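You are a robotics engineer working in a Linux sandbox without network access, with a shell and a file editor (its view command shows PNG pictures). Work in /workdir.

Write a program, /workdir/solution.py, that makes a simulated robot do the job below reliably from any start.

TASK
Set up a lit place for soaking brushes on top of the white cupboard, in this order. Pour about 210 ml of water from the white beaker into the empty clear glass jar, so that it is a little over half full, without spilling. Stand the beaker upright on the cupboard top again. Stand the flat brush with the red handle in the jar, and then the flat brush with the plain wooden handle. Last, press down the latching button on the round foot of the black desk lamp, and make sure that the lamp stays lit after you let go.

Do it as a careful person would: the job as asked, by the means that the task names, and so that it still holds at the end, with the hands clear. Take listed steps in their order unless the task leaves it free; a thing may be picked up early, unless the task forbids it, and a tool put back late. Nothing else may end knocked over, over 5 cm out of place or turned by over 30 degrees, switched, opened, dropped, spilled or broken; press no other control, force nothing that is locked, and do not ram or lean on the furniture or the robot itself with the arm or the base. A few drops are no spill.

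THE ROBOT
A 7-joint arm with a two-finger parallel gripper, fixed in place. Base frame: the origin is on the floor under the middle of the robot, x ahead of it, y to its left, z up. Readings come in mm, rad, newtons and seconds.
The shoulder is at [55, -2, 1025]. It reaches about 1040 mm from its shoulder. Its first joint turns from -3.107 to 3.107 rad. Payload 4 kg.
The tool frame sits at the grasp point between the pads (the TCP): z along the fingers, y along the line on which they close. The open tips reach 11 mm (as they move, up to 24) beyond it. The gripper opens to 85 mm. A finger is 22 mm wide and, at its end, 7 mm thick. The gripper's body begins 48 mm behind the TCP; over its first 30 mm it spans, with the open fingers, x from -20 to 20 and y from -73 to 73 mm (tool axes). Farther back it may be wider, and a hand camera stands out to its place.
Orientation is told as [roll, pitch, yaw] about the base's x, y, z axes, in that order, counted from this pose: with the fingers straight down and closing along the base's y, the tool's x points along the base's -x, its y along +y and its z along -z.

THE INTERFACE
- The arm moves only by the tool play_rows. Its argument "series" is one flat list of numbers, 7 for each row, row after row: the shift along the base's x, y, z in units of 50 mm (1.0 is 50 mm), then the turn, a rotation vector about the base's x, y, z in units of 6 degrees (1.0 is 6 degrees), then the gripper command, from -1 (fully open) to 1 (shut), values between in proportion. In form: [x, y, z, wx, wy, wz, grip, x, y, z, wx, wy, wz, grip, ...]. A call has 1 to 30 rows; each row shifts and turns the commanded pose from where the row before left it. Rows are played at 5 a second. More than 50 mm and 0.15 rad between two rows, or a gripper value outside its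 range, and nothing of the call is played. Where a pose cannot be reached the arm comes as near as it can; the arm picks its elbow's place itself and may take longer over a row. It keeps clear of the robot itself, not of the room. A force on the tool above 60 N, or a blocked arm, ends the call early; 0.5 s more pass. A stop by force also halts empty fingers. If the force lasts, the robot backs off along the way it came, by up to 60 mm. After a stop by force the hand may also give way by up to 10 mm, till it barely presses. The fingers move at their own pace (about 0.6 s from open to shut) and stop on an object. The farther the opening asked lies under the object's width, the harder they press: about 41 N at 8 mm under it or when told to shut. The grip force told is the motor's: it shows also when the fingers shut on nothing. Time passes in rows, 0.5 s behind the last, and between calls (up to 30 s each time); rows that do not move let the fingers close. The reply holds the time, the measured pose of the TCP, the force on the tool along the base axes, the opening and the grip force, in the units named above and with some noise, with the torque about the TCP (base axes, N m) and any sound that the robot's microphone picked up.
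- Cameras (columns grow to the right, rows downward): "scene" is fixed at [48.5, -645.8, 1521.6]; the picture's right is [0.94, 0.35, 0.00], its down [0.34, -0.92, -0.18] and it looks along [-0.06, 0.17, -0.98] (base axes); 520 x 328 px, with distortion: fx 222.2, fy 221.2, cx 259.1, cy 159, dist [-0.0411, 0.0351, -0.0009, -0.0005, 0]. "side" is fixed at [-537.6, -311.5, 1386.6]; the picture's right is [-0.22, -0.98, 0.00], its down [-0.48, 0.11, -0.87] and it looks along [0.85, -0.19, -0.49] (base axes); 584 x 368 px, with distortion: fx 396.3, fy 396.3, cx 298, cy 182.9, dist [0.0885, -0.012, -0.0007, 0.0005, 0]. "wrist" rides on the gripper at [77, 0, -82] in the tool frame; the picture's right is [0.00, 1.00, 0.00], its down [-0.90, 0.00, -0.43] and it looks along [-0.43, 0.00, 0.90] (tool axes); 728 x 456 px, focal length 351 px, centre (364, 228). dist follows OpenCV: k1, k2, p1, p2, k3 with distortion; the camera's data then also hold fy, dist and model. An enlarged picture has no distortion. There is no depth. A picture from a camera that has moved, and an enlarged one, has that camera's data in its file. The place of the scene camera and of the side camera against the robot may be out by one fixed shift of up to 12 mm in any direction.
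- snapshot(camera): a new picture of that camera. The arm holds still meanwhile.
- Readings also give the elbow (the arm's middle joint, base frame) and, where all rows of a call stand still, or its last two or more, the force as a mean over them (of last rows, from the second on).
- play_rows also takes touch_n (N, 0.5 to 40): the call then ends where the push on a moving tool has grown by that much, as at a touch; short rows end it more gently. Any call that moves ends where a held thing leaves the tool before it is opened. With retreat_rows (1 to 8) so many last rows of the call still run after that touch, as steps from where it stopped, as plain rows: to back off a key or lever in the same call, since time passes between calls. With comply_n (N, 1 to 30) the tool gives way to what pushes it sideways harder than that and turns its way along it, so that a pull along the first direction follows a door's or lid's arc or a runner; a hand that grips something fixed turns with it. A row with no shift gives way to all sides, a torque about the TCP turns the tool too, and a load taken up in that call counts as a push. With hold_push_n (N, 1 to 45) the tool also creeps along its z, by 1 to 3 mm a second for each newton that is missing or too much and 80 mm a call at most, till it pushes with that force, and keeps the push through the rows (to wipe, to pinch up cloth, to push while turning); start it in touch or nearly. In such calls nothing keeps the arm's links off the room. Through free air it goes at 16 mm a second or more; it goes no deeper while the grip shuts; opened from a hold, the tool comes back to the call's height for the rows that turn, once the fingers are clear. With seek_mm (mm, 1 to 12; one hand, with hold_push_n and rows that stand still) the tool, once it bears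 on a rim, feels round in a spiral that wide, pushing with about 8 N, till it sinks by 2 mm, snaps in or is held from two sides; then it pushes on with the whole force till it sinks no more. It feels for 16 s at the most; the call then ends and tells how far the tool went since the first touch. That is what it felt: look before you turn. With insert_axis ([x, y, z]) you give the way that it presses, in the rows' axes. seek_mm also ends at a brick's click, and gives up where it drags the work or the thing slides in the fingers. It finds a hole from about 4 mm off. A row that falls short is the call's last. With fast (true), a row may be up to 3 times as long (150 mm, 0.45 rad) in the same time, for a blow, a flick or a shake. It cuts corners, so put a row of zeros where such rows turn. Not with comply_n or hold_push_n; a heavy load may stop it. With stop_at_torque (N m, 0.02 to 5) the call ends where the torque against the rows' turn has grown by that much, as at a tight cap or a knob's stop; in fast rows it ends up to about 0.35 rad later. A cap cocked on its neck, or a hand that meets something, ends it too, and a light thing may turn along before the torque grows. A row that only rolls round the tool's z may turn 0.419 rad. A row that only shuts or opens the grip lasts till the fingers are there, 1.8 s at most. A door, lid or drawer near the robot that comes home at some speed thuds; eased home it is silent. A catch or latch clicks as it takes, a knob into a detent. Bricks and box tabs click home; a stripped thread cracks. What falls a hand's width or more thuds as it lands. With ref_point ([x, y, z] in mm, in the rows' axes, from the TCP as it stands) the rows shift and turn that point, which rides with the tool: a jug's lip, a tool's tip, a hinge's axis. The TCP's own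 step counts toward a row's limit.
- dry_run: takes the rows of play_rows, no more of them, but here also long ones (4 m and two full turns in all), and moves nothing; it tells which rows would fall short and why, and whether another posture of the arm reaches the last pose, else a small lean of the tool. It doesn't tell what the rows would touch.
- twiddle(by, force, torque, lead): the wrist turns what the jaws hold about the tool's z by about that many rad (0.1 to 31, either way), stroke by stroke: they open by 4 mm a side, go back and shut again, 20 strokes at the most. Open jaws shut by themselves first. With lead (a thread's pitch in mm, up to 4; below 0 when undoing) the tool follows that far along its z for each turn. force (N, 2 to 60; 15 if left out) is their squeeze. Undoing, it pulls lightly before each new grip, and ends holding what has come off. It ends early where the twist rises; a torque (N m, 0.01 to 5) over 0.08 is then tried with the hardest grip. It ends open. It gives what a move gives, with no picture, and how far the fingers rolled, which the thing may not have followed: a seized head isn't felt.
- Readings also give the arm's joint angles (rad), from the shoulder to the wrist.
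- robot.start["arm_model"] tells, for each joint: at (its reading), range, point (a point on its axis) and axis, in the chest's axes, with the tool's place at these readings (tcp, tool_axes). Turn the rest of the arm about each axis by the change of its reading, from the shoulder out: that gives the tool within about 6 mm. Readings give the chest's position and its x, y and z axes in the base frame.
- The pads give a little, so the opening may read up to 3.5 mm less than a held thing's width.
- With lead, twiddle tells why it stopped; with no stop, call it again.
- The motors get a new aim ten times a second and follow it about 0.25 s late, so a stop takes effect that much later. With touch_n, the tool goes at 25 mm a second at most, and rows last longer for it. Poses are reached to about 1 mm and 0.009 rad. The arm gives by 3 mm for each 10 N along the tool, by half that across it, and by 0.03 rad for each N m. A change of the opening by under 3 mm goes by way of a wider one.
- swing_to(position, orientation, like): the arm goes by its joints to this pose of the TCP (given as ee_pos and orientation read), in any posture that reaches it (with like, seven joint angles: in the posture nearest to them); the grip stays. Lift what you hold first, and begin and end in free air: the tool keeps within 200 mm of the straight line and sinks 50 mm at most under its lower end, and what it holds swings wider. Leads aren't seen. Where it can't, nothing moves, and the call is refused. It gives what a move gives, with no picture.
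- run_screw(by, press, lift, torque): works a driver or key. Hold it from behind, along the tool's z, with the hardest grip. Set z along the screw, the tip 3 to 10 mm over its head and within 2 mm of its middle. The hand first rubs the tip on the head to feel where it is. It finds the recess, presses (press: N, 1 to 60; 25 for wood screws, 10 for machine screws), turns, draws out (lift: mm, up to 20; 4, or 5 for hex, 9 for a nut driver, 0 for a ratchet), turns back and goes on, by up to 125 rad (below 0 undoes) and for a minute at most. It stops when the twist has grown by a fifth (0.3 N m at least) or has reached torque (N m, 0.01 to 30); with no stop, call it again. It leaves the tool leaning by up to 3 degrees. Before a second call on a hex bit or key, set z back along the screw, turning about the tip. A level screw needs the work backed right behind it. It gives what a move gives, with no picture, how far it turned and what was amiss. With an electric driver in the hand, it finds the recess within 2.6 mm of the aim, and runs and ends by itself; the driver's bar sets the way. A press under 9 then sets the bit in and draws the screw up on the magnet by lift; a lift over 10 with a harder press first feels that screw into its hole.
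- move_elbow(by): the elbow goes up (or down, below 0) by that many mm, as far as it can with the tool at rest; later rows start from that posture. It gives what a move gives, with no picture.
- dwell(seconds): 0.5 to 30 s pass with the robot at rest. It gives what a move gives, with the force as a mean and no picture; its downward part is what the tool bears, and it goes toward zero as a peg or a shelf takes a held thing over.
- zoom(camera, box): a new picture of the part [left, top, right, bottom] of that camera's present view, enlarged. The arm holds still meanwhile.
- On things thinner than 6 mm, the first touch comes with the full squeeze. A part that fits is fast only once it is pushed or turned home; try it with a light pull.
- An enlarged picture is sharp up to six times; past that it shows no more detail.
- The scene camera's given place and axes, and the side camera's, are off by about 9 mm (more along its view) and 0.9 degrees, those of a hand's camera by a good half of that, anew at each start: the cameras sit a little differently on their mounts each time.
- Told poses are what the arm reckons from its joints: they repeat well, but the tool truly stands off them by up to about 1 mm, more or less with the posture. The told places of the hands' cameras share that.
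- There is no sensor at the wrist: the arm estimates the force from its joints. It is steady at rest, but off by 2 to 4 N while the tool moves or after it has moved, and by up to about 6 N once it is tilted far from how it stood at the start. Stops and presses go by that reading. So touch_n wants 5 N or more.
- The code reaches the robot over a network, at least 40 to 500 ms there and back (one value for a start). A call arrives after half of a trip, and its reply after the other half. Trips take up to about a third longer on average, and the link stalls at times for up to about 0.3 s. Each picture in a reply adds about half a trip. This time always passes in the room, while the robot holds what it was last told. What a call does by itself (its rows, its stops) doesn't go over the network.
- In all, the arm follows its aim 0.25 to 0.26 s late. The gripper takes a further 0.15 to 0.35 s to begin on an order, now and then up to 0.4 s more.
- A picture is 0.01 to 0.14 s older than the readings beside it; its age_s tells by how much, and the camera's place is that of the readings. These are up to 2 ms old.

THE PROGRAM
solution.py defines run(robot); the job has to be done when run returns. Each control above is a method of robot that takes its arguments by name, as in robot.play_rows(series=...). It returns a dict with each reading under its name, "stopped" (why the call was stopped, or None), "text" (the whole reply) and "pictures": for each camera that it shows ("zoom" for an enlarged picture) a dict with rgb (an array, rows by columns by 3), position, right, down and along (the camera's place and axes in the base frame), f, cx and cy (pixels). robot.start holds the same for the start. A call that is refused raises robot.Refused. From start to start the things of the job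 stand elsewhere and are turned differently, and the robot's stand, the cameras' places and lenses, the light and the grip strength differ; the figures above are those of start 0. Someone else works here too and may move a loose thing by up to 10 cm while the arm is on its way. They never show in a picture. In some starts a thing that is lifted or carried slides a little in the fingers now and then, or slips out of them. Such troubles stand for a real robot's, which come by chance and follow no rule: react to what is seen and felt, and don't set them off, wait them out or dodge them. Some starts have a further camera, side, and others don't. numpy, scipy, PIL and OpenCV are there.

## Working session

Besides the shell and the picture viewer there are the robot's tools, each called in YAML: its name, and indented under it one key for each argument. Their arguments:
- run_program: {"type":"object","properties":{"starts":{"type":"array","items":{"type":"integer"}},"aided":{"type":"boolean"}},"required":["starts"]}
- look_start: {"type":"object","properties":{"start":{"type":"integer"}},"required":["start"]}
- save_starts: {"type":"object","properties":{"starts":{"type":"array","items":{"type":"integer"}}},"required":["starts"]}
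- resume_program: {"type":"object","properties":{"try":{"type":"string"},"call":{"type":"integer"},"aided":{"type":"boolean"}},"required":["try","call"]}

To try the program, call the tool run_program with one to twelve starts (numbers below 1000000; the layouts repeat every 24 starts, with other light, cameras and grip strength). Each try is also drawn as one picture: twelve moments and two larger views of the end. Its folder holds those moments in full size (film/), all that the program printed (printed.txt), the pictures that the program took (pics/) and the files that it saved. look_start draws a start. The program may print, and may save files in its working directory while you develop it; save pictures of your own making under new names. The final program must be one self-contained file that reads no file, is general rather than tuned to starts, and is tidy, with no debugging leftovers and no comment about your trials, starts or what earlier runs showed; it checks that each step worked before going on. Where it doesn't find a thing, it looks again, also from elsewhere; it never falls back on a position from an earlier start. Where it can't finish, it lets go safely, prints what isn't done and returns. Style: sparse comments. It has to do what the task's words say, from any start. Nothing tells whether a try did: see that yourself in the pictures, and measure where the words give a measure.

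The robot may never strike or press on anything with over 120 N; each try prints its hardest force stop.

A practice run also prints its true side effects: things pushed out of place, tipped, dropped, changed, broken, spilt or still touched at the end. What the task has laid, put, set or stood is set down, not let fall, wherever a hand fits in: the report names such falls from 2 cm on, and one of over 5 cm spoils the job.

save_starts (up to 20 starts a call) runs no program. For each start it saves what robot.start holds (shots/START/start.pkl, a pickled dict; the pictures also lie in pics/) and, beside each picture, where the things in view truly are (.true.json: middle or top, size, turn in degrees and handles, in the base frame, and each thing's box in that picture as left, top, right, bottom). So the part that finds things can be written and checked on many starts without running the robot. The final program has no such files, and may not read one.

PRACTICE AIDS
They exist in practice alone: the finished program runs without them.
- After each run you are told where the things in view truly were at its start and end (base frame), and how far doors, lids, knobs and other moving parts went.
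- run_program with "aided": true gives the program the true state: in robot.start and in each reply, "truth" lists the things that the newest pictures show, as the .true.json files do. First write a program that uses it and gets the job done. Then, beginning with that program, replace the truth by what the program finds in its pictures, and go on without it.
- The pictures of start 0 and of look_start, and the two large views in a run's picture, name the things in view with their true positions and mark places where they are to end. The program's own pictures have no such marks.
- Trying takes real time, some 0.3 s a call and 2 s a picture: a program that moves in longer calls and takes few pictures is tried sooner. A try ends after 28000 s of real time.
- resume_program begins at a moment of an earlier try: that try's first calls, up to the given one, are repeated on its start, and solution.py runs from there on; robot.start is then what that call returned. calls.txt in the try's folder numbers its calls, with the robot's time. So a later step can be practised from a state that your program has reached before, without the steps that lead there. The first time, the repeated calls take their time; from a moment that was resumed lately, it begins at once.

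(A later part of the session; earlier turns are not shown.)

```bash
cd /workdir; for s in 96 100 102 109 112 113; do echo == $s; grep -E "^(grip|relay|touch|at |opening|low|stand|floor|in |thought|MOVED|LOST|END|set|lay|press|\{|sound|stopped)" runs/016_start$s/out.txt | sed -e 's/np\.\(int\|float\)64//g' -e "s/'name.*'centre'/c/" -e "s/'size[^]]*]//" | cut -c1-190; done
```

```text
== 96
opening 9.2
opening 8.4
END 74.5
set False [0.6  0.03 1.47] contact_force: [-0.8, 0.9, 0.5]
grip red ([(130), (0), (-8), (1)], array([-1.08,  0.96,  0.  ,  0.61, -0.12,  1.5 , -0.5 ]), (-48.96999281295631))
touch False [-0.2  -0.06 -1.27] contact_force: [1.1, -0.8, 3.7]
at [ 0.1  -0.26  2.03]
opening 0.0 contact_force: [0.1, 0.1, 3.8]
== 100
opening 8.3
opening 8.0
END 74.5
set False [-0.43 -0.4   0.47] contact_force: [0.6, 2.8, 1.4]
MOVED beaker [-3. -1.  0.]
relay [(85), (-15), (-8), (1)] [-0.86  0.52  0.    1.51 -0.04  0.82 -0.37] [ 494.  -351.4  805. ]
MOVED late red
relay [(100), (-15), (-8), (1)] [-0.72  0.53  0.    1.49  0.07  0.83 -0.71] [ 494.  -351.4  805. ]
touch False [-0.29  0.15 -0.87] contact_force: [-2.1, 0.1, 3.4]
at [-0.09  0.15  2.13]
opening 0.0 contact_force: [-2.3, 0.4, 7.6]
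== 102
opening 8.8
opening 7.6
END 74.0
set False [-0.19 -0.84  1.87] contact_force: [-0.3, 1.5, 3.3]
MOVED beaker [ 0. -4.  0.]
grip red ([(150), (20), (0), (1)], array([0.11, 0.38, 0.  , 1.77, 0.38, 0.81, 2.01]), (-16.485213824177315))
touch False [-0.17  0.17 -2.59] contact_force: [-0.6, 0.6, 2.2]
at [0.03 0.17 0.01]
opening 9.7 contact_force: [-0.5, 0.1, 1.0]
low seen True err(tool) [-0.1  -0.14  0.14] op 9.7 {'centre': [608.0, -85.0, 835.0], , 'yaw': -45.0, 'tilt': 1, 'foot_top_z': [829.0, 840.0]}
stand [(45), (28), (155)] [-1.06  0.72  0.    0.99 -0.8   1.2   1.71]
in True [0.48 0.12 7.34]
floor True [ 1.48  0.72 -4.16] contact_force: [1.2, 1.8, 5.3]
in seen True err(tool) [-0.34  0.07 -0.44] op 9.7 {'centre': [557.0, -510.0, 894.0], , 'yaw': -134.0, 'tilt': 65, 'foot_top_z': [802.0, 987.0]}
thought [ 555.8 -510.2  898. ] [0.33 0.33 0.88] true {c: [554.0, -513.0, 887.0], , 'yaw': -140.0, 'tilt': 55, 'foot_top_z': [802.0, 971.0]}
grip wood ([(150), (10), (0), (1)], array([-0.33,  0.89,  0.  ,  0.77, -0.07,  1.64, -0.42]), (-24.59476395577964))
touch False [ 0.75  0.18 -2.44] contact_force: [-0.8, 1.2, 1.1]
at [-0.35  0.08  0.66]
opening 9.7 contact_force: [-0.4, 0.9, -0.5]
low seen True err(tool) [0.14 0.   0.12] op 9.7 {'centre': [578.0, -125.0, 834.0], , 'yaw': 137.0, 'tilt': 1, 'foot_top_z': [829.0, 840.0]}
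stand [(210), (9), (-25)] [-1.38  0.93  0.    1.28 -1.61  1.47  2.14]
in True [-0.19 -0.2   8.12]
floor False [-0.39 -0.1  -1.68] contact_force: [-1.2, 0.4, 5.7]
in seen True err(tool) [ 0.22 -0.38 -1.3 ] op 9.7 {'centre': [511.0, -543.0, 906.0], , 'yaw': 37.0, 'tilt': 97, 'foot_top_z': [805.0, 1007.0]}
thought [ 511.98 -543.44  905.48] [-0.14 -0.08  0.99] true {c: [507.0, -539.0, 904.0], , 'yaw': 16.0, 'tilt': 99, 'foot_top_z': [804.0, 1003.0]}
press True [ 0.01 -0.29 -2.55] clock: 231.1
opening: 0.0
gripper_force: 27.0
{c: [821.0, -109.0, 820.0], 'handles': [[821.0, -109.0, 822.0]], 'moves': 'slides', 'axis': [0.0, 0.0, -1.0], 'now': 2.0, 'shut_open': [0.0, 2.0]}
opening: 0.0
gripper_force: 29.5
{c: [821.0, -109.0, 822.0], 'handles': [[821.0, -109.0, 825.0]], 'moves': 'slides', 'axis': [0.0, 0.0, -1.0], 'now': -0.0, 'shut_open': [0.0, 2.0]}
== 109
opening 7.2
opening 6.8
END 74.0
set False [0.39 0.36 0.67] contact_force: [-1.1, -0.1, -0.2]
grip red ([(150), (10), (0), (1)], array([-0.13,  0.78,  0.  ,  0.99, -0.08,  1.53, -0.47]), (-12.983390943602654))
MOVED late red
grip red ([(150), (20), (0), (1)], array([-0.13,  0.87,  0.  ,  0.87, -0.21,  1.68, -0.65]), (-15.856962990204448))
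touch False [-0.33  0.13 -3.19] contact_force: [-1.9, 0.4, 2.8]
at [ 0.57 -0.37 -0.59]
opening 9.6 contact_force: [-2.2, 0.5, -0.5]
low seen True err(tool) [ 0.24 -0.06  0.23] op 9.6 {'centre': [552.0, 54.0, 835.0], , 'yaw': 136.0, 'tilt': 1, 'foot_top_z': [829.0, 840.0]}
stand [(225), (28), (180)] [-0.66  0.42  0.    1.47  0.73  1.43 -1.87]
in True [-0.18 -0.48  8.22]
floor True [-0.68  0.02 -5.38] contact_force: [-1.1, 0.1, 3.7]
in seen True err(tool) [ 0.9  -0.56 -1.56] op 9.6 {'centre': [305.0, -411.0, 892.0], , 'yaw': 45.0, 'tilt': 61, 'foot_top_z': [803.0, 982.0]}
thought [ 305.2  -410.8   895.64] [-0.33 -0.33  0.88] true {c: [309.0, -410.0, 886.0], , 'yaw': 46.0, 'tilt': 54, 'foot_top_z': [802.0, 971.0]}
grip wood ([(150), (20), (0), (1)], array([-0.12,  0.91,  0.  ,  0.78,  0.31,  1.61,  1.09]), (-21.87361067028234))
touch False [-0.11 -0.14 -3.19] contact_force: [-1.5, 0.5, 2.0]
at [ 0.09 -0.14 -0.79]
opening 9.6 contact_force: [-0.8, -0.2, -0.4]
low seen True err(tool) [-1.42 -0.55 -0.34] op 9.6 {'centre': [594.0, -233.0, 836.0], , 'yaw': -124.0, 'tilt': 3, 'foot_top_z': [830.0, 841.0]}
stand [(30), (9), (155)] [-1.57  0.33  0.    1.88 -1.14  1.32  2.25]
in True [-0.11 -0.47  8.11]
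floor False [ 0.49 -0.07 -0.59] contact_force: [-3.3, 1.3, 3.0]
in seen True err(tool) [0.43 0.3  2.98] op 9.6 {'centre': [352.0, -378.0, 906.0], , 'yaw': -142.0, 'tilt': 83, 'foot_top_z': [806.0, 1007.0]}
thought [ 349.02 -377.56  905.48] [0.14 0.08 0.99] true {c: [354.0, -380.0, 904.0], , 'yaw': -153.0, 'tilt': 82, 'foot_top_z': [804.0, 1004.0]}
press False [ 0.41  0.16 -2.4 ] clock: 271.5
opening: 0.0
gripper_force: 26.9
stopped in row 14: the force on the tool changed by as much as was asked; the commanded pose now lies on the row's line, as far along as the tool got
{c: [715.0, -3.0, 820.0], 'handles': [[715.0, -3.0, 823.0]], 'moves': 'slides', 'axis': [0.0, 0.0, -1.0], 'now': 1.5, 'shut_open': [0.0, 2.0]}
opening: 0.0
gripper_force: 26.6
{c: [715.0, -3.0, 822.0], 'handles': [[715.0, -3.0, 825.0]], 'moves': 'slides', 'axis': [0.0, 0.0, -1.0], 'now': -0.0, 'shut_open': [0.0, 2.0]}
== 112
opening 9.2
opening 8.9
END 73.5
set False [ 0.74 -0.56  1.37] contact_force: [-1.4, 1.1, -1.7]
grip red ([(150), (10), (0), (1)], array([-0.27,  0.78,  0.  ,  1.  , -0.13,  1.48, -0.82]), (-18.18207348585996))
touch False [-0.47  0.33 -2.24] contact_force: [-0.9, 2.6, 2.0]
at [-0.27  0.03  0.56]
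opening 9.6 contact_force: [0.4, 1.7, -1.9]
low seen True err(tool) [ 0.43 -0.72  0.43] op 9.6 {'centre': [589.0, -54.0, 834.0], , 'yaw': 116.0, 'tilt': 2, 'foot_top_z': [829.0, 840.0]}
stand [(195), (28), (205)] [-0.56  0.64  0.    1.29  0.96  1.5  -2.22]
in True [0.55 0.23 7.5 ]
floor True [-0.55 -0.47 -4.5 ] contact_force: [-0.9, 0.4, 1.7]
in seen True err(tool) [ 0.67  0.86 -0.2 ] op 9.6 {'centre': [380.0, -486.0, 894.0], , 'yaw': 15.0, 'tilt': 65, 'foot_top_z': [801.0, 986.0]}
thought [ 381.31 -485.88  898.  ] [-0.45 -0.12  0.88] true {c: [384.0, -487.0, 886.0], , 'yaw': 16.0, 'tilt': 54, 'foot_top_z': [802.0, 971.0]}
relay [(85), (0), (8), (-1)] [-0.57  0.65  0.    1.23  0.11  1.16 -2.4 ] [ 492.27 -389.75  805.  ]
touch False [-0.42 -0.29 -1.27] contact_force: [-0.6, 1.7, 1.5]
at [0.28 0.41 1.23]
opening 0.0 contact_force: [0.9, 3.7, 6.9]
== 113
opening 8.7
opening 8.5
END 73.5
set False [ 0.24 -1.04  1.17] contact_force: [-0.7, -0.5, -0.6]
grip red ([(150), (20), (0), (1)], array([-0.59,  0.54, -0.5 ,  1.57,  0.5 ,  0.8 ,  2.54]), (-20.575439098999844))
touch False [ 0.38  0.62 -1.49] contact_force: [-0.3, -1.0, 0.1]
at [-0.42 -0.18  2.11]
opening 9.7 contact_force: [0.3, -0.3, -1.4]
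low seen True err(tool) [-0.23 -0.6   0.54] op 9.7 {'centre': [682.0, -212.0, 833.0], , 'yaw': -27.0, 'tilt': 4, 'foot_top_z': [827.0, 839.0]}
stand [(225), (28), (205)] [-0.51  0.72  0.    0.98 -2.35 -1.21  1.44]
in True [-0.34 -0.41  7.6 ]
floor True [-0.74 -1.61 -3.6 ] contact_force: [0.4, -1.4, 3.4]
in seen True err(tool) [-1.16  0.1  -0.52] op 9.7 {'centre': [575.0, -496.0, 894.0], , 'yaw': 45.0, 'tilt': 67, 'foot_top_z': [801.0, 987.0]}
thought [ 575.2 -494.8  898. ] [-0.33 -0.33  0.88] true {c: [579.0, -494.0, 887.0], , 'yaw': 51.0, 'tilt': 55, 'foot_top_z': [802.0, 971.0]}
grip wood ([(130), (0), (0), (1)], array([-0.5 ,  0.94,  0.  ,  0.65,  0.  ,  1.55, -0.18]), (-43.00656341228369))
touch False [-0.21  0.28 -1.4 ] contact_force: [-1.2, -2.1, 0.5]
at [ 0.79 -0.12  1.7 ]
opening 9.7 contact_force: [0.5, -2.3, 0.0]
low seen True err(tool) [-0.29  0.33  0.14] op 9.7 {'centre': [612.0, -294.0, 834.0], , 'yaw': 141.0, 'tilt': 3, 'foot_top_z': [826.0, 843.0]}
stand [(45), (9), (45)] [-0.22  0.99  0.    1.41  1.82  1.49 -2.3 ]
in False [ 0.72  1.   39.67]
floor False [-0.68  0.4  26.27] contact_force: [2.9, 0.6, -0.6]
in seen True err(tool) [-0.06  0.54 -3.74] op 9.2 {'centre': [614.0, -452.0, 934.0], , 'yaw': -129.0, 'tilt': 99, 'foot_top_z': [833.0, 1034.0]}
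thought [ 614.43 -455.57  905.99] [0.11 0.11 0.99] true {c: [581.0, -490.0, 892.0], , 'yaw': 69.0, 'tilt': 61, 'foot_top_z': [802.0, 983.0]}
press False [ 0.31 -0.04 -0.7 ] clock: 245.2
opening: 0.0
gripper_force: 15.7
stopped in row 14: the force on the tool changed by as much as was asked; the commanded pose now lies on the row's line, as far along as the tool got
{c: [786.0, -144.0, 820.0], 'handles': [[786.0, -144.0, 823.0]], 'moves': 'slides', 'axis': [0.0, 0.0, -1.0], 'now': 1.5, 'shut_open': [0.0, 2.0]}
opening: 0.0
gripper_force: 20.5
{c: [786.0, -144.0, 822.0], 'handles': [[786.0, -144.0, 825.0]], 'moves': 'slides', 'axis': [0.0, 0.0, -1.0], 'now': -0.0, 'shut_open': [0.0, 2.0]}
```

```bash
cd /workdir && ls dev runs && cat dev/s1_kin.py
```

```text
dev:
aid.py
base.py
kin0.py
m1.py
ortho.py
p1.py
p2.py
p3.py
p4.py
p5.py
pourtest.py
pv.py
s1_kin.py
s2_arm.py
s4_plans.py
show.py
t_hand.py
t_ik.py
t_kin.py
t_ortho.py
t_plan.py
t_plan2.py
var.py
variant.json

runs:
003_start0
004_start0
005_start8
006_start8
007_start32
007_start56
007_start8
007_start80
010_start16
010_start8
011_start3
011_start8
012_start8
013_start8
014_start8
015_start8
016_start100
016_start102
016_start109
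016_start112
016_start113
016_start96
import itertools

import cv2
import numpy as np
from scipy import ndimage
from scipy.optimize import least_squares
from scipy.spatial.transform import Rotation

UP = np.array([0.0, 0.0, 1.0])
HAND_DOWN = np.diag([-1.0, 1.0, -1.0])
CAMERA_AT = np.array([77.0, 0.0, -82.0])
CAMERA_TILT = 25.4

# Sizes of the things, in mm.
TOP, TOP_DEPTH = 800.0, 401.0
BEAKER_HEIGHT, BEAKER_OUT, BEAKER_IN, BEAKER_FLOOR = 120.0, 47.5, 45.0, 4.0
JAR_HEIGHT, JAR_OUT, JAR_IN, JAR_FLOOR = 95.0, 39.0, 36.5, 5.0
BRUSH_LENGTH, BRUSH_THICKNESS = 200.0, 10.0
FOOT_RADIUS, FOOT_HEIGHT, BUTTON_RADIUS, BUTTON_HEIGHT = 85.0, 20.0, 8.0, 25.0
WANTED_ML = 210.0


class Failed(Exception):
    pass


# ---------------------------------------------------------------- geometry

def unit(v):
    v = np.asarray(v, float)
    return v / np.maximum(np.linalg.norm(v, axis=-1, keepdims=True), 1e-9)


def norm(v):
    return np.linalg.norm(v, axis=-1)


def level(v):
    return np.asarray(v, float) * [1, 1, 0]


def at_height(p, z):
    return np.array([p[0], p[1], z], float)


def heading(degrees):
    a = np.radians(degrees)
    return np.stack([np.cos(a), np.sin(a), 0 * a], -1)


def dot(a, b):
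    return (a * b).sum(-1)


def grid(*values):
    return [v.ravel() for v in np.meshgrid(*values, indexing="ij")]


def apply(R, v):
    return (R @ np.asarray(v, float)[..., None])[..., 0]


def turn(vector):
    vector = np.asarray(vector, float)
    return Rotation.from_rotvec(vector.reshape(-1, 3)).as_matrix().reshape(vector.shape + (3,))


def turn_about(axis, degrees):
    return turn(np.radians(degrees)[..., None] * np.asarray(axis, float))


def turn_between(R0, R1):
    R = R1 @ np.swapaxes(R0, -1, -2)
    return Rotation.from_matrix(R.reshape(-1, 3, 3)).as_rotvec().reshape(R.shape[:-1])


def frame(z, x):
    z = unit(z)
    x = unit(x - z * dot(x, z)[..., None])
    x, z = np.broadcast_arrays(x, z)
    return np.stack([x, np.cross(z, x), z], -1)


def tipped(axis, towards, degrees):
    a = np.radians(degrees)[..., None]
    return np.cos(a) * axis + np.sin(a) * towards


def segment_distance(points, a, b):
    t = np.clip((points - a) @ (b - a) / max((b - a) @ (b - a), 1e-9), 0, 1)
    return norm(points - a - t[..., None] * (b - a))


def cylinder_distance(points, centre, radius, top):
    out = norm(points[..., :2] - centre[:2]) - radius
    over = points[..., 2] - top
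    return np.hypot(np.maximum(out, 0), np.maximum(over, 0)) + np.minimum(np.maximum(out, over), 0)


def between(a, b, n):
    """n poses on the straight way from pose a (left out) to pose b; works on batches too."""
    w = turn_between(a[1], b[1])
    return [(a[0] + (b[0] - a[0]) * k / n, turn(w * k / n) @ a[1]) for k in range(1, n + 1)]


def steps(a, b, mm, rad):
    return max(1, int(np.ceil(max(np.max(norm(b[0] - a[0])) / mm, np.max(norm(turn_between(a[1], b[1]))) / rad))))


def subdivide(poses, mm, rad):
    return [pose for a, b in zip(poses, poses[1:]) for pose in between(a, b, steps(a, b, mm, rad))]


def shifted(pose, by):
    return pose[0] + by, pose[1]


def picked(poses, index):
    return [(p[index], R[index]) for p, R in poses]


class Kinematics:
    """The arm's model; every method works on a batch of postures."""

    def __init__(self, start):
        model = start["arm_model"]
        chest, origin = np.array(start["chest axes"]).T, np.array(start["chest position"])
        self.zero = np.array(model["at"])
        self.low, self.high = np.array(model["range"]).T
        self.points = np.array(model["point"]) @ chest.T + origin
        self.axes = unit(np.array(model["axis"]) @ chest.T)
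        self.tcp = chest @ model["tcp"] + origin
        self.tool = Rotation.from_matrix(chest @ np.array(model["tool_axes"]).T).as_matrix()
        self.skew = np.array([np.cross(np.eye(3), a) for a in self.axes])
        self.shoulder = self.points[1]
        self.upper, self.fore = norm(self.points[[3, 5]] - self.points[[1, 3]])
        self.hand = norm(self.tcp - self.points[5])

    def forward(self, q):
        d = (q - self.zero)[..., None, None]
        turns = np.eye(3) + np.sin(d) * self.skew + (1 - np.cos(d)) * (self.skew @ self.skew)
        R, t = np.broadcast_to(np.eye(3), (len(q), 3, 3)), np.zeros((len(q), 3))
        joints, axes = [], []
        for i in range(7):
            joints.append(R @ self.points[i] + t)
            axes.append(R @ self.axes[i])
            R = R @ turns[:, i]
            t = joints[-1] - R @ self.points[i]
        return R @ self.tcp + t, R @ self.tool, np.stack(joints, 1), np.stack(axes, 1)

    def towards(self, q, p, R, rounds, free=1.0):
        """Least-motion steps to a pose, as the robot's own controller takes them."""
        for k in range(rounds + 1):
            now_p, now_R, joints, axes = self.forward(q)
            error = np.concatenate([(p - now_p) / 1000, turn_between(now_R, R)], 1)
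            if k == rounds:
                return q, np.maximum(norm(error[:, :3]) * 1000, norm(error[:, 3:]) * 200)
            Jt = np.concatenate([np.cross(axes, now_p[:, None] - joints) / 1000, axes], 2) * np.reshape(free, (-1, 1))
            dq = (Jt @ np.linalg.solve(Jt.swapaxes(1, 2) @ Jt + 2e-5 * np.eye(6), error[..., None]))[..., 0]
            q = q + dq * np.minimum(1, 0.4 / np.maximum(np.abs(dq).max(1, keepdims=True), 1e-9))

    def postures(self, p, R, swivel, flip):
        """Joint angles for poses, with the third joint at swivel and the wrist flipped or not."""
        wrist = p - R[:, :, 2] * self.hand
        d = wrist - self.shoulder
        reach = np.clip(norm(d), 150, self.upper + self.fore - 5)
        bend = np.arccos((reach ** 2 - self.upper ** 2 - self.fore ** 2) / (2 * self.upper * self.fore))
        along, across = self.upper + self.fore * np.cos(bend), self.fore * np.sin(bend)
        ahead, aside = across * np.cos(swivel), across * np.sin(swivel)
        rise = np.clip(d[:, 2] * reach / norm(d) / np.hypot(along, ahead), -1, 1)
        pitch = np.arccos(rise) - np.arctan2(ahead, along)
        yaw = np.arctan2(d[:, 1], d[:, 0]) + np.arctan2(aside, along * np.sin(pitch) + ahead * np.cos(pitch))
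        q = np.stack([yaw, pitch, swivel + 0 * yaw, bend, 0 * yaw, 0 * yaw, 0 * yaw], 1)
        _, straight, _, axes = self.forward(q)
        basis = np.stack([np.cross(axes[:, 5], axes[:, 4]), axes[:, 5], axes[:, 4]], 2)
        M = basis.swapaxes(1, 2) @ R @ straight.swapaxes(1, 2) @ basis
        sign = np.where(flip, -1.0, 1.0)
        q[:, 4] = np.arctan2(sign * M[:, 1, 2], sign * M[:, 0, 2])
        q[:, 5] = sign * np.arccos(np.clip(M[:, 2, 2], -1, 1))
        q[:, 6] = np.arctan2(sign * M[:, 2, 1], -sign * M[:, 2, 0]) * np.sign((axes[:, 4] * axes[:, 6]).sum(1))
        q, miss = self.towards(q, p, R, 6, np.arange(7) != 2)
        return (q + np.pi) % (2 * np.pi) - np.pi, miss

    def slack(self, q):
        return np.minimum(q - self.low, self.high - q).min(-1)
```

```bash
cd /workdir && cat dev/s2_arm.py
```

```text
# ---------------------------------------------------------------- the room and the arm

def finger_reach(opening):
    return 24.3 - 57.2 * (1 - np.sqrt(1 - ((opening / 2 - 5) / 57.2) ** 2))


def finger_balls(opening):
    tip = finger_reach(opening)
    return np.array([(x, side * (opening / 2 + 3.5), tip - z, 5) for side in (-1, 1) for x in (-6, 6) for z in (5, 17, 30)])


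def hand_balls(opening):
    """Balls (x, y, z, radius in tool axes) that cover the hand but for its pads."""
    half, tip = opening / 2, finger_reach(opening)
    links = [(half + 12, tip - 47), (0.6 * half + 30, -48), (0.15 * half + 50, -72)]
    return np.array([(0, side * y, z, 15) for side in (-1, 1) for y, z in links] + [
        (0, 0, -70, 24), (0, 0, -108, 40), (0, 0, -140, 41), (0, 0, -175, 41), (0, 0, -210, 41), (0, 0, -258, 58),
        (0, 0, -310, 72), (82, 0, -96, 26), (55, 0, -110, 12), (55, -26, -147, 24), (55, 26, -147, 24),
        (55, 0, -147, 24), (-45, 0, -108, 25)])


def whole_hand(opening):
    return np.vstack([hand_balls(opening), finger_balls(opening)])


class Room:
    """What is known to stand where. The cupboard's front is a point on its door gap and the way out to the robot."""

    def __init__(self, front, out, cameras):
        self.cameras = cameras
        self.places = {}
        self.standing = []
        self.set_front(front, out)

    def set_front(self, front, out):
        self.front, self.out = at_height(front, TOP), unit(level(out))
        self.along = np.cross(self.out, UP)

    def from_wall(self, points):
        return (points - self.front) @ self.out + TOP_DEPTH

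    def distance(self, points, skip=()):
        found = [self.from_wall(points)] + [norm(points - camera) - 45 for camera in self.cameras]
        if "top" not in skip:
            found.append(points[..., 2] - TOP)
        for name, radius, height in (("beaker", BEAKER_OUT, BEAKER_HEIGHT), ("jar", JAR_OUT, JAR_HEIGHT),
                                     ("foot", FOOT_RADIUS, BUTTON_HEIGHT)):
            if name in self.places and name not in skip:
                found.append(cylinder_distance(points, self.places[name], radius, TOP + height))
        if "foot" in self.places:
            base, knee, head, shade = (self.places["foot"] + self.out * out + UP * up
                                       for out, up in ((0, 25), (-78, 275), (200, 420), (212, 368)))
            found += [segment_distance(points, base, knee) - 20, segment_distance(points, knee, head) - 16,
                      norm(points - shade) - 105]
        if "standing" not in skip:
            found += [segment_distance(points, a, b) - 7 for a, b in self.standing]
        return np.min(found, 0)

    def gap(self, poses, balls, skip=()):
        """The least free space round the balls over a list of poses (or of batches of poses)."""
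        return np.min([(self.distance(p[..., None, :] + balls[:, :3] @ np.swapaxes(R, -1, -2), skip) - balls[:, 3]).min(-1)
                       for p, R in poses], 0)

    def link_gap(self, joints):
        elbow, wrist = joints[:, 3, None], joints[:, 5, None]
        return self.distance(elbow + (wrist - elbow) * np.linspace(0, 1, 6)[:, None]).min(-1) - 65


class Arm:
    def __init__(self, robot):
        self.robot, self.kinematics, self.room = robot, Kinematics(robot.start), None
        self.grip = -1.0
        self.read(robot.start)
        self.pose = self.measured

    def read(self, reply):
        self.q = np.array(reply["joint angles"], float)
        self.measured = np.array(reply["ee_pos"], float), Rotation.from_euler("xyz", reply["orientation"]).as_matrix() @ HAND_DOWN
        self.opening, self.text = reply["opening"], reply["text"]

    def settle(self, reply, pose):
        self.read(reply)
        arrived = not reply["stopped"] and steps(self.measured, pose, 7, 0.07) == 1
        self.pose = pose if arrived else self.measured
        return arrived

    def play(self, poses, **options):
        """One row for each pose. False if the arm stopped short."""
        for first in range(0, len(poses), 30):
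            part, series = poses[first:first + 30], []
            for (p0, R0), (p1, R1) in zip([self.pose] + part, part):
                series += [*(p1 - p0) / 50, *np.degrees(turn_between(R0, R1)) / 6, self.grip]
            if not self.settle(self.robot.play_rows(series=[float(v) for v in series], **options), part[-1]):
                return False
        return True

    def follow(self, poses, mm=25, rad=0.1, **options):
        return self.play(subdivide([self.pose] + poses, mm, rad), **options)

    def move(self, poses, mm=25, rad=0.1, **options):
        if not self.follow(poses, mm, rad, **options):
            raise Failed("the arm was stopped on its way")

    def open_to(self, opening):
        self.grip = float(np.clip(1 - opening / 42.5, -1, 1))
        self.play([self.pose])

    def wait(self, seconds):
        self.read(self.robot.dwell(seconds=seconds))

    def ease(self, q, keys):
        """Plays the key poses through on the model; the worse the arm stands on the way, the lower the mark."""
        mark, travel = np.full(len(q), 0.0), 0.0
        for pose in [keys[0]] + subdivide(keys, 60, 0.22):
            before = q
            q, miss = self.kinematics.towards(q, *pose, 3)
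            slack, gap = self.kinematics.slack(q), self.room.link_gap(self.kinematics.forward(q)[2])
            cost = (80 * np.maximum(0.4 - slack, 0) + 60 * np.maximum(0.45 - q[:, 3], 0) + 0.5 * np.maximum(35 - gap, 0)
                    + 30 * np.maximum(0.35 - np.abs(q[:, 5]), 0) + 30 * np.maximum(-0.5 - q[:, 1], 0)
                    + 40 * np.maximum(np.abs(q - before).max(1) - 0.4, 0))
            mark = np.minimum(mark, np.where((miss > 2) | (slack < 0.08) | (gap < 8), -np.inf, -cost))
            travel = travel + norm(q - before)
        return mark - 0.8 * travel

    def choose(self, keys, merit, from_here=False):
        """The best of a batch of motions that the arm can follow: its index, first posture and mark, or None."""
        order = [i for i in np.argsort(-merit, kind="stable") if np.isfinite(merit[i])]
        size, best = 160 if from_here else 70, (-np.inf, None)
        for first in range(0, min(len(order), 8 * size), size):
            index = np.array(order[first:first + size])
            if best[0] > merit[index[0]] - 8:
                break
            if from_here:
                q, mark = np.tile(self.q, (len(index), 1)), merit[index]
                way = [tuple(np.repeat(v[None], len(index), 0) for v in self.pose)] + picked(keys, index)
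            else:
                index, swivel, flip = grid(index, (0.0, -0.5, 0.5), (False, True))
                q, miss = self.kinematics.postures(*picked(keys, index)[0], swivel, flip)
                good = (miss < 1) & (self.kinematics.slack(q) > 0.08)
                if not good.any():
                    continue
                index, q = index[good], q[good]
                mark, way = merit[index] - 4 * np.abs(q[:, 2]) - 1.5 * norm(q - self.q), picked(keys, index)
            mark = mark + self.ease(q, way)
            if mark.max() > best[0]:
                best = mark.max(), (index[mark.argmax()], q[mark.argmax()], mark.max())
        return best[1]

    def swing(self, q):
        p, R = (v[0] for v in self.kinematics.forward(q[None])[:2])
        orientation = Rotation.from_matrix(R @ HAND_DOWN).as_euler("xyz")
        return self.settle(self.robot.swing_to(position=p.tolist(), orientation=orientation.tolist(), like=q.tolist()), (p, R))

    def route_gaps(self, route, balls):
        q = np.vstack([np.linspace(a, b, 24) for a, b in zip(route, route[1:])])
        p, R, joints, _ = self.kinematics.forward(q)
        ahead = norm(level(p - self.kinematics.shoulder)) - 200
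        return np.min([self.room.gap([(p, R)], balls), self.room.link_gap(joints), ahead], 0)

    def legs(self, a, b):
        """Splits a joint move till each part keeps close to a straight line, so that the robot takes it as planned."""
        p = self.kinematics.forward(np.linspace(a, b, 12))[0]
        if segment_distance(p, p[0], p[-1]).max() < 90 and p[:, 2].min() > min(p[0, 2], p[-1, 2]) - 20:
            return [b]
        return self.legs(a, (a + b) / 2) + self.legs((a + b) / 2, b)

    def travel(self, goal, balls):
        """Goes by the joints to a posture, by way of raised ones where the direct way is not clear."""
        def raised(q, by, fold):
            return np.clip(q + [0, -by, 0, fold, 0, 0, 0], self.kinematics.low + 0.1, self.kinematics.high - 0.1)

        lifts = [(0.2, 0), (0.25, 0.25), (0.45, 0), (0.5, 0.35), (0.7, 0.1), (0.2, -0.3), (0.8, 0.5), (0, 0.3)]
        vias = [[]] + [[raised((self.q + goal) / 2, *lift)] for lift in lifts]
        vias += [[raised(self.q, *a), raised(goal, *b)] for a, b in itertools.product(lifts, lifts)]
        best = (-np.inf, None)
        for via in vias:
            route = [self.q] + via + [goal]
            gaps = self.route_gaps(route, balls)
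            ramp = 5.0 * np.arange(len(gaps))
            wanted = np.minimum(np.minimum(gaps[0] - 3 + 0.3 * ramp, gaps[-1] - 3 + 0.3 * ramp[::-1]), 40)
            mark = min((gaps - wanted).min(), 0) - 2 * sum(norm(b - a) for a, b in zip(route, route[1:]))
            if gaps.min() > min(gaps[0] - 4, gaps[-1] - 4, 12) and mark > best[0]:
                best = mark, route
                if (gaps >= wanted).all():
                    break
        if best[1] is None:
            raise Failed("no clear way for the arm")
        for a, b in zip(best[1], best[1][1:]):
            for q in self.legs(a, b):
                try:
                    arrived = self.swing(q)
                except self.robot.Refused:
                    p, R = self.kinematics.forward(np.linspace(self.q, q, 9)[1:])[:2]
                    arrived = self.follow(list(zip(p, R)), 35, 0.12)
                if not arrived:
                    raise Failed("the arm was stopped on its way")
```

```bash
cd /workdir && cat dev/s4_plans.py
```

```text
# ---------------------------------------------------------------- motions
# A thing has a pose like the tool's. The beaker: middle of the rim, z up its axis, x to the pouring lip.
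# A brush: end of the bristles, z along the handle, x out of the flat side that lay uppermost.

PINCH_OPENING, BRUSH_OPENING, CARRY = 42.0, 30.0, 125.0


def relative(tool, thing):
    back = np.swapaxes(tool[1], -1, -2)
    return apply(back, thing[0] - tool[0]), back @ thing[1]


def carried(tool, held):
    return tool[0] + apply(tool[1], held[0]), tool[1] @ held[1]


def holding(thing, held):
    R = thing[1] @ np.swapaxes(held[1], -1, -2)
    return thing[0] - apply(R, held[0]), R


def backed(pose, mm):
    return shifted(pose, -mm * pose[1][..., 2])


def allowed(gap, least, plenty, weight=1.0):
    return np.where(gap < least, -np.inf, weight * (np.minimum(gap, plenty) - plenty))


def in_reach(arm, poses):
    model = arm.kinematics
    far = np.array([norm(p - R[..., 2] * model.hand - model.shoulder) for p, R in poses])
    return np.where((far.min(0) > 275) & (far.max(0) < model.upper + model.fore - 6), 0, -np.inf)


def beaker_balls():
    ring = heading(np.arange(0, 360, 20))
    return np.vstack([np.c_[ring * (r - 3) - UP * z, np.full(len(ring), 3)]
                      for z, r in ((2, BEAKER_OUT), (40, 46.5), (80, 45), (BEAKER_HEIGHT - 3, 43.5))])


def brush_balls(width):
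    head = [(0, y * (width / 2 - 5), z, 5) for y in (-1, 0, 1) for z in (5, 18, 31, 44, 57)]
    return np.array(head + [(0, 0, z, 6) for z in np.linspace(70, BRUSH_LENGTH - 5, 11)])


def plan_look(arm, target, distance, slant, balls, skip=(), unlike=(), facing=None, beam=25):
    """A posture from which the hand's camera sees the target above the fingers."""
    room = arm.room
    tilt, azimuth, roll, scale = grid(np.clip(slant + np.array([0, -12, 12, 26]), 2, 75), np.arange(0, 360, 30),
                                      np.arange(0, 360, 30), (1.0, 1.25))
    sight = tipped(-UP, heading(azimuth), tilt)
    R = frame(sight, heading(roll)) @ turn_about([0, 1, 0], CAMERA_TILT - 13)
    camera = target - sight * (distance * scale)[:, None]
    pose = camera - R @ CAMERA_AT, R
    ray = target - sight[:, None] * np.linspace(60, distance, 8)[:, None]
    merit = (allowed(room.gap([pose], balls), 15, 40) + in_reach(arm, [pose]) - 0.5 * np.abs(tilt - slant) - 40 * (scale - 1)
             - np.maximum(beam - room.distance(ray, skip + ("top",)).min(1), 0) + 3 * dot(R[..., 0], -room.out))
    if facing is not None:
        merit += 25 * dot(heading(roll), facing)
    for other in unlike:
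        merit -= 25 * np.maximum(1.4 - norm(turn_between(other, R)), 0)
    found = arm.choose([pose], merit)
    return found and found[1]


def beaker_grip(place, azimuth, side, lean):
    """The pinch on the wall opposite the lip, and the pose that this gives the beaker."""
    lip = -heading(azimuth)
    ahead = side[..., None] * np.cross(UP, lip)
    rim = place + UP * BEAKER_HEIGHT + 0 * lip
    return (rim - 46 * lip - 12 * UP, frame(tipped(-UP, ahead, lean), ahead)), (rim, frame(UP, lip))


def over_jar(mouth, way, beyond, tilt, clear=4.0):
    """The tilted beaker, as low as it can be over the jar with its lip so far beyond the middle."""
    R = frame(tipped(UP, way, tilt), way)
    rise = min(BEAKER_HEIGHT * np.cos(np.radians(tilt)), (JAR_OUT + beyond) * np.tan(np.radians(88 - tilt)))
    return mouth + way * beyond + UP * (rise + clear) - R[..., 0] * BEAKER_OUT, R


def way_to_jar(mouth, way, side, ready):
    """From beside the jar, where the camera sees it past the beaker, to just short of pouring."""
    beside = mouth - 120 * side[..., None] * np.cross(UP, way) + UP * (CARRY + BEAKER_HEIGHT - JAR_HEIGHT), frame(UP, way)
    return [beside] + [over_jar(mouth, way, beyond, ready * part, clear)
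                       for beyond, part, clear in ((8, 0.25, 28), (8, 0.62, 24), (8, 0.88, 14), (8, 1.0, 4))]


def pouring(mouth, way, onset, end):
    """One pose a row. The flow begins and ends briskly, since a trickle runs back along the outer wall."""
    jump = min(13.0, 0.6 * (end - onset))
    rows = [(8, onset - 1), (8, onset + 0.35 * jump), (6, onset + 0.77 * jump), (3, onset + jump)]
    rows += [(0, tilt) for tilt in np.linspace(onset + jump, end, max(2, round((end - onset - jump) / 1.8) + 1))[1:]]
    return [over_jar(mouth, way, *row) for row in rows + [(3, end - 7), (8, end - 13), (14, end - 15)]]


def pour_merits(arm, mouth, way, side, held):
    room = arm.room
    beakers = way_to_jar(mouth, way, side, 43.0) + [over_jar(mouth, way, 0, tilt) for tilt in (60.0, 76.0)]
    tools = [holding(beaker, held) for beaker in beakers]
    merit = (allowed(room.gap(tools, hand_balls(8), ("beaker",)), 5, 25, 1.5) + in_reach(arm, tools)
             + allowed(room.gap(beakers, beaker_balls(), ("beaker", "jar")), 3, 10, 3) - 1.6 * norm(level(mouth - room.places["jar"])))
    return [tools[k] for k in (0, 1, 4, 6)], merit


def pour_options(room, *more):
    azimuth, offset, *more = grid(np.arange(0, 360, 10), (0, 4, 8, 12), *more)
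    return room.places["jar"] + UP * JAR_HEIGHT + room.out * offset[:, None], azimuth, *more


def plan_pour(arm, held, side):
    mouth, azimuth = pour_options(arm.room)
    way = heading(azimuth)
    found = arm.choose(*pour_merits(arm, mouth, way, np.full(len(way), side), held), from_here=True)
    return found and (mouth[found[0]] - arm.room.places["jar"], way[found[0]])


def way_to_beaker(grip):
    return [shifted(backed(grip, 55), UP * 60), backed(grip, 55), grip, shifted(grip, UP * CARRY)]


def plan_beaker(arm):
    """A pinch from which the pouring can follow without letting go."""
    room = arm.room
    mouth, pour_azimuth, side, lean = pour_options(room, (-1, 1), (25, 35))
    held = relative(*beaker_grip(room.places["beaker"], pour_azimuth + 180, side, lean))
    pour_keys, pour_merit = pour_merits(arm, mouth, heading(pour_azimuth), side, held)
    best_offset = pour_merit.reshape(36, 4, 4).max(1, keepdims=True).repeat(4, 1).ravel()
    index, swing = grid(np.flatnonzero(np.isfinite(pour_merit) & (pour_merit == best_offset)), (0, -30, 30, -60, 60, -100, 100))
    options = pour_azimuth[index] + 180 + swing, side[index], lean[index]
    keys = way_to_beaker(beaker_grip(room.places["beaker"], *options)[0])
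    merit = (pour_merit[index] + allowed(room.gap(keys, whole_hand(PINCH_OPENING), ("beaker",)), 5, 25, 1.5)
             + in_reach(arm, keys) - 0.04 * np.abs(swing) - 0.2 * (lean[index] - 25))
    found = arm.choose(keys + picked(pour_keys, index), merit)
    return found and ([v[found[0]] for v in options], *found[1:])


def lying_brush(middle, way):
    return middle + way * BRUSH_LENGTH / 2 + UP * BRUSH_THICKNESS / 2, frame(-way, UP)


def brush_grip(brush, at, lean, roll, side):
    """Pads across the brush so far from its tip, with their lowest corner just over the top."""
    way = -brush[1][..., 2]
    R = turn_about(way, roll) @ frame(tipped(-UP, way, lean), -side[..., None] * way)
    ends = brush[0] - way * at[..., None] + UP * (1.5 - BRUSH_THICKNESS / 2)
    rise = 11 * np.abs(R[..., 2, 0]) + 13 * np.abs(R[..., 2, 1])
    return ends + UP * rise[..., None] - R[..., 2] * finger_reach(11), R


def way_to_brush(grip):
    return [shifted(backed(grip, 70), UP * 60), backed(grip, 45), grip, shifted(grip, UP * 30), shifted(backed(grip, 30), UP * 130)]


def brush_grip_merits(arm, keys):
    room = arm.room
    return (allowed(room.gap(keys, hand_balls(BRUSH_OPENING)), 4, 15, 2) + in_reach(arm, keys)
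            + allowed(room.gap(keys, finger_balls(BRUSH_OPENING), ("top",)), 3, 10, 2))


def standing_brush(jar, azimuth, lean, twist, width):
    """The tip on the jar's floor and the handle just short of the rim; twist turns the flat side from the leaning way."""
    way = heading(azimuth)
    R = frame(tipped(UP, way, lean), heading(azimuth + twist))
    foot = JAR_IN - 9 - (JAR_HEIGHT - JAR_FLOOR) * np.tan(np.radians(lean))
    rise = JAR_FLOOR + BRUSH_THICKNESS / 2 * np.abs(R[..., 2, 0]) + width / 2 * np.abs(R[..., 2, 1])
    return jar + way * foot[..., None] + UP * rise[..., None], R


def way_into_jar(jar, brush, held):
    down, way = holding(brush, held), unit(level(brush[1][..., 2]))
    entry = way * np.maximum(dot(jar - brush[0], way), 0)[..., None]
    return [shifted(down, entry + UP * (JAR_HEIGHT + 30)), shifted(down, entry + UP * (JAR_HEIGHT - 15)), down,
            backed(down, 45), shifted(backed(down, 70), UP * 60)]


def standing_options(arm, held, width, leans):
    room, jar, balls = arm.room, arm.room.places["jar"], brush_balls(width)
    *options, twist, back = grid(np.arange(0, 360, 15), leans, (0, -25, 25, -45, 45), (0, 180))
    options.append(twist + back)
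    brush = standing_brush(jar, *options, width)
    keys = way_into_jar(jar, brush, held)
    points = brush[0][:, None] + balls[:, :3] @ brush[1].swapaxes(1, 2)
    inside = np.where(points[..., 2] < TOP + JAR_HEIGHT, JAR_IN - norm(level(points - jar)) - balls[:, 3], 9).min(1)
    brushes = [carried(key, held) for key in keys[:3]]
    merit = (allowed(room.gap(keys, whole_hand(BRUSH_OPENING)), 4, 20, 1.5) + in_reach(arm, keys) + allowed(inside, 1, 3, 2)
             + allowed(room.gap(brushes, balls, ("jar", "top", "standing")), 3, 12, 1.5) - 0.15 * np.abs(twist))
    return options, keys, merit


def plan_standing(arm, held, width, first):
    """The first brush is leant as it will come to rest; the second goes in steeply at the opposite side."""
    room = arm.room
    options, keys, merit = standing_options(arm, held, width, (28, 20, 12) if first else (9,))
    way = heading(options[0])
    if first:
        second = standing_options(arm, held, 30, (9,))[2].reshape(24, -1).max(1)
        at_rest = room.from_wall(room.places["jar"] + way * 92)
        merit += np.maximum(second, -40)[(options[0] // 15 + 12) % 24] + 0.5 * (options[1] - 28) + 0.3 * np.minimum(at_rest, 0)
    for a, b in room.standing:
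        merit += allowed(-dot(way, unit(level(b - a))), 0.45, 1, 50)
    found = arm.choose(keys, merit)
    return found and ([v[found[0]] for v in options], *found[1:])


def lying_gap(points, others):
    """Free space between points and the brushes that lie about."""
    return np.min([np.full(points.shape[:-1], 99.0)] + [
        segment_distance(level(points), level(p), level(p + R[:, 2] * length)) - half
        for p, R in others for length, half in ((60, 15), (BRUSH_LENGTH, 7))], 0)


def brush_grip_options(arm, brush, others, *options):
    keys = way_to_brush(brush_grip(brush, *options))
    p, R = keys[2]
    pads = p[:, None] + finger_balls(BRUSH_OPENING)[[0, 3, 6, 9], :3] @ R.swapaxes(1, 2)
    return keys, brush_grip_merits(arm, keys) + allowed(lying_gap(pads, others).min(1) - 5, 1, 8, 2) - 1.2 * np.abs(options[2])


def plan_brush(arm, brush, others, width, first):
    """A grip near the handle's end, from which the brush can be stood in the jar."""
    best = (-55, None)
    for lean in (20, 30, 10, 0):
        options = grid((150, 140, 160, 130), (lean,), (0, -8, 8), (1,))
        keys, merit = brush_grip_options(arm, brush, others, *options)
        merit += -0.6 * abs(lean - 22) - 0.3 * np.abs(options[0] - 150)
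        found = merit.max() > best[0] and arm.choose(keys, merit)
        if found and found[2] > best[0]:
            chosen = [v[found[0]] for v in options]
            then = plan_standing(arm, relative(brush_grip(brush, *chosen), brush), width, first)
            mark = then and found[2] + max(then[2], -25)
            if then and mark > best[0]:
                best = mark, (chosen, found[1], mark)
    return best[1]


def plan_relay(arm, brush, others, width, first):
    """For a brush that lies awkwardly: any grip on it, and a better place to lay it."""
    room = arm.room
    ends = [dot(room.places[name] - room.front, room.along) for name in ("beaker", "jar", "foot")]
    along, back, azimuth = grid(np.arange(min(ends) + 100, max(ends), 40), np.arange(60, 380, 40), np.arange(0, 360, 20))
    places = lying_brush(room.front + room.along * along[:, None] - room.out * back[:, None], heading(azimuth))
    points = places[0][:, None] + places[1][:, None, :, 2] * np.linspace(0, BRUSH_LENGTH, 9)[:, None]
    free = np.min([room.distance(points, ("top",)) - 12, lying_gap(points, others), dot(room.front - points, room.out)], 0).min(1)
    usual = [np.full(len(free), v) for v in (150, 20, 0, 1)]
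    liking = (allowed(free, 22, 40) + brush_grip_options(arm, places, others, *usual)[1]
              - 0.04 * norm(points[:, 4] - brush[0] - brush[1][:, 2] * 100) - 2 * norm(turn_between(brush[1], places[1])))
    options = grid((85, 75, 100, 120, 140), (0, -15, 15, -30, 30, -45), (0, -8, 8), (1, -1))
    keys, merit = brush_grip_options(arm, brush, others, *options)
    keys, merit = keys[:4], merit - 0.15 * np.abs(options[0] - 85) - 0.25 * np.abs(options[1])
    held = relative(keys[2], brush)
    for i in np.argsort(-liking)[:40]:
        place = places[0][i], places[1][i]
        if not np.isfinite(liking[i]):
            break
        carry = way_to_lay(keys[3], holding(place, held))
        clear = room.gap([carried(pose, held) for pose in subdivide([keys[3]] + carry[:2], 40, 0.25)], brush_balls(width), ("top",))
        more = brush_grip_options(arm, place, others, *options)[1] + allowed(clear, min(room.gap([brush], brush_balls(width), ("top",)) - 1, 8), 8)
        found = arm.choose(keys + carry, merit + more + allowed(room.gap(subdivide([keys[3]] + carry, 40, 0.25), hand_balls(12)), 4, 15))
        then = found and plan_brush(arm, place, others, width, first)
        if then and then[2] > -38:
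            return [v[found[0]] for v in options], found[1], place
    return None


def way_to_lay(lifted, down):
    towards = unit(level(down[0] - lifted[0])) * np.minimum(norm(level(down[0] - lifted[0])), 45)[..., None]
    return [shifted(lifted, towards + UP * 10), shifted(down, UP * 40), down]


def way_to_button(button, azimuth, lean):
    ahead = heading(azimuth)
    R = frame(tipped(-UP, ahead, lean), ahead)
    touch = button - R[..., 2] * finger_reach(0) + R[..., 0] * 9, R
    return [shifted(backed(touch, 60), UP * 20), shifted(touch, UP * 12), shifted(touch, -UP * 4)]


def plan_button(arm):
    options = azimuth, lean = grid(np.arange(0, 360, 15), (15, 22, 30, 38))
    keys = way_to_button(arm.room.places["button"], *options)
    merit = allowed(arm.room.gap(keys, hand_balls(0)), 6, 25, 1.5) + in_reach(arm, keys) - 0.5 * lean
    found = arm.choose(keys, merit)
    return found and ([v[found[0]] for v in options], *found[1:])
```

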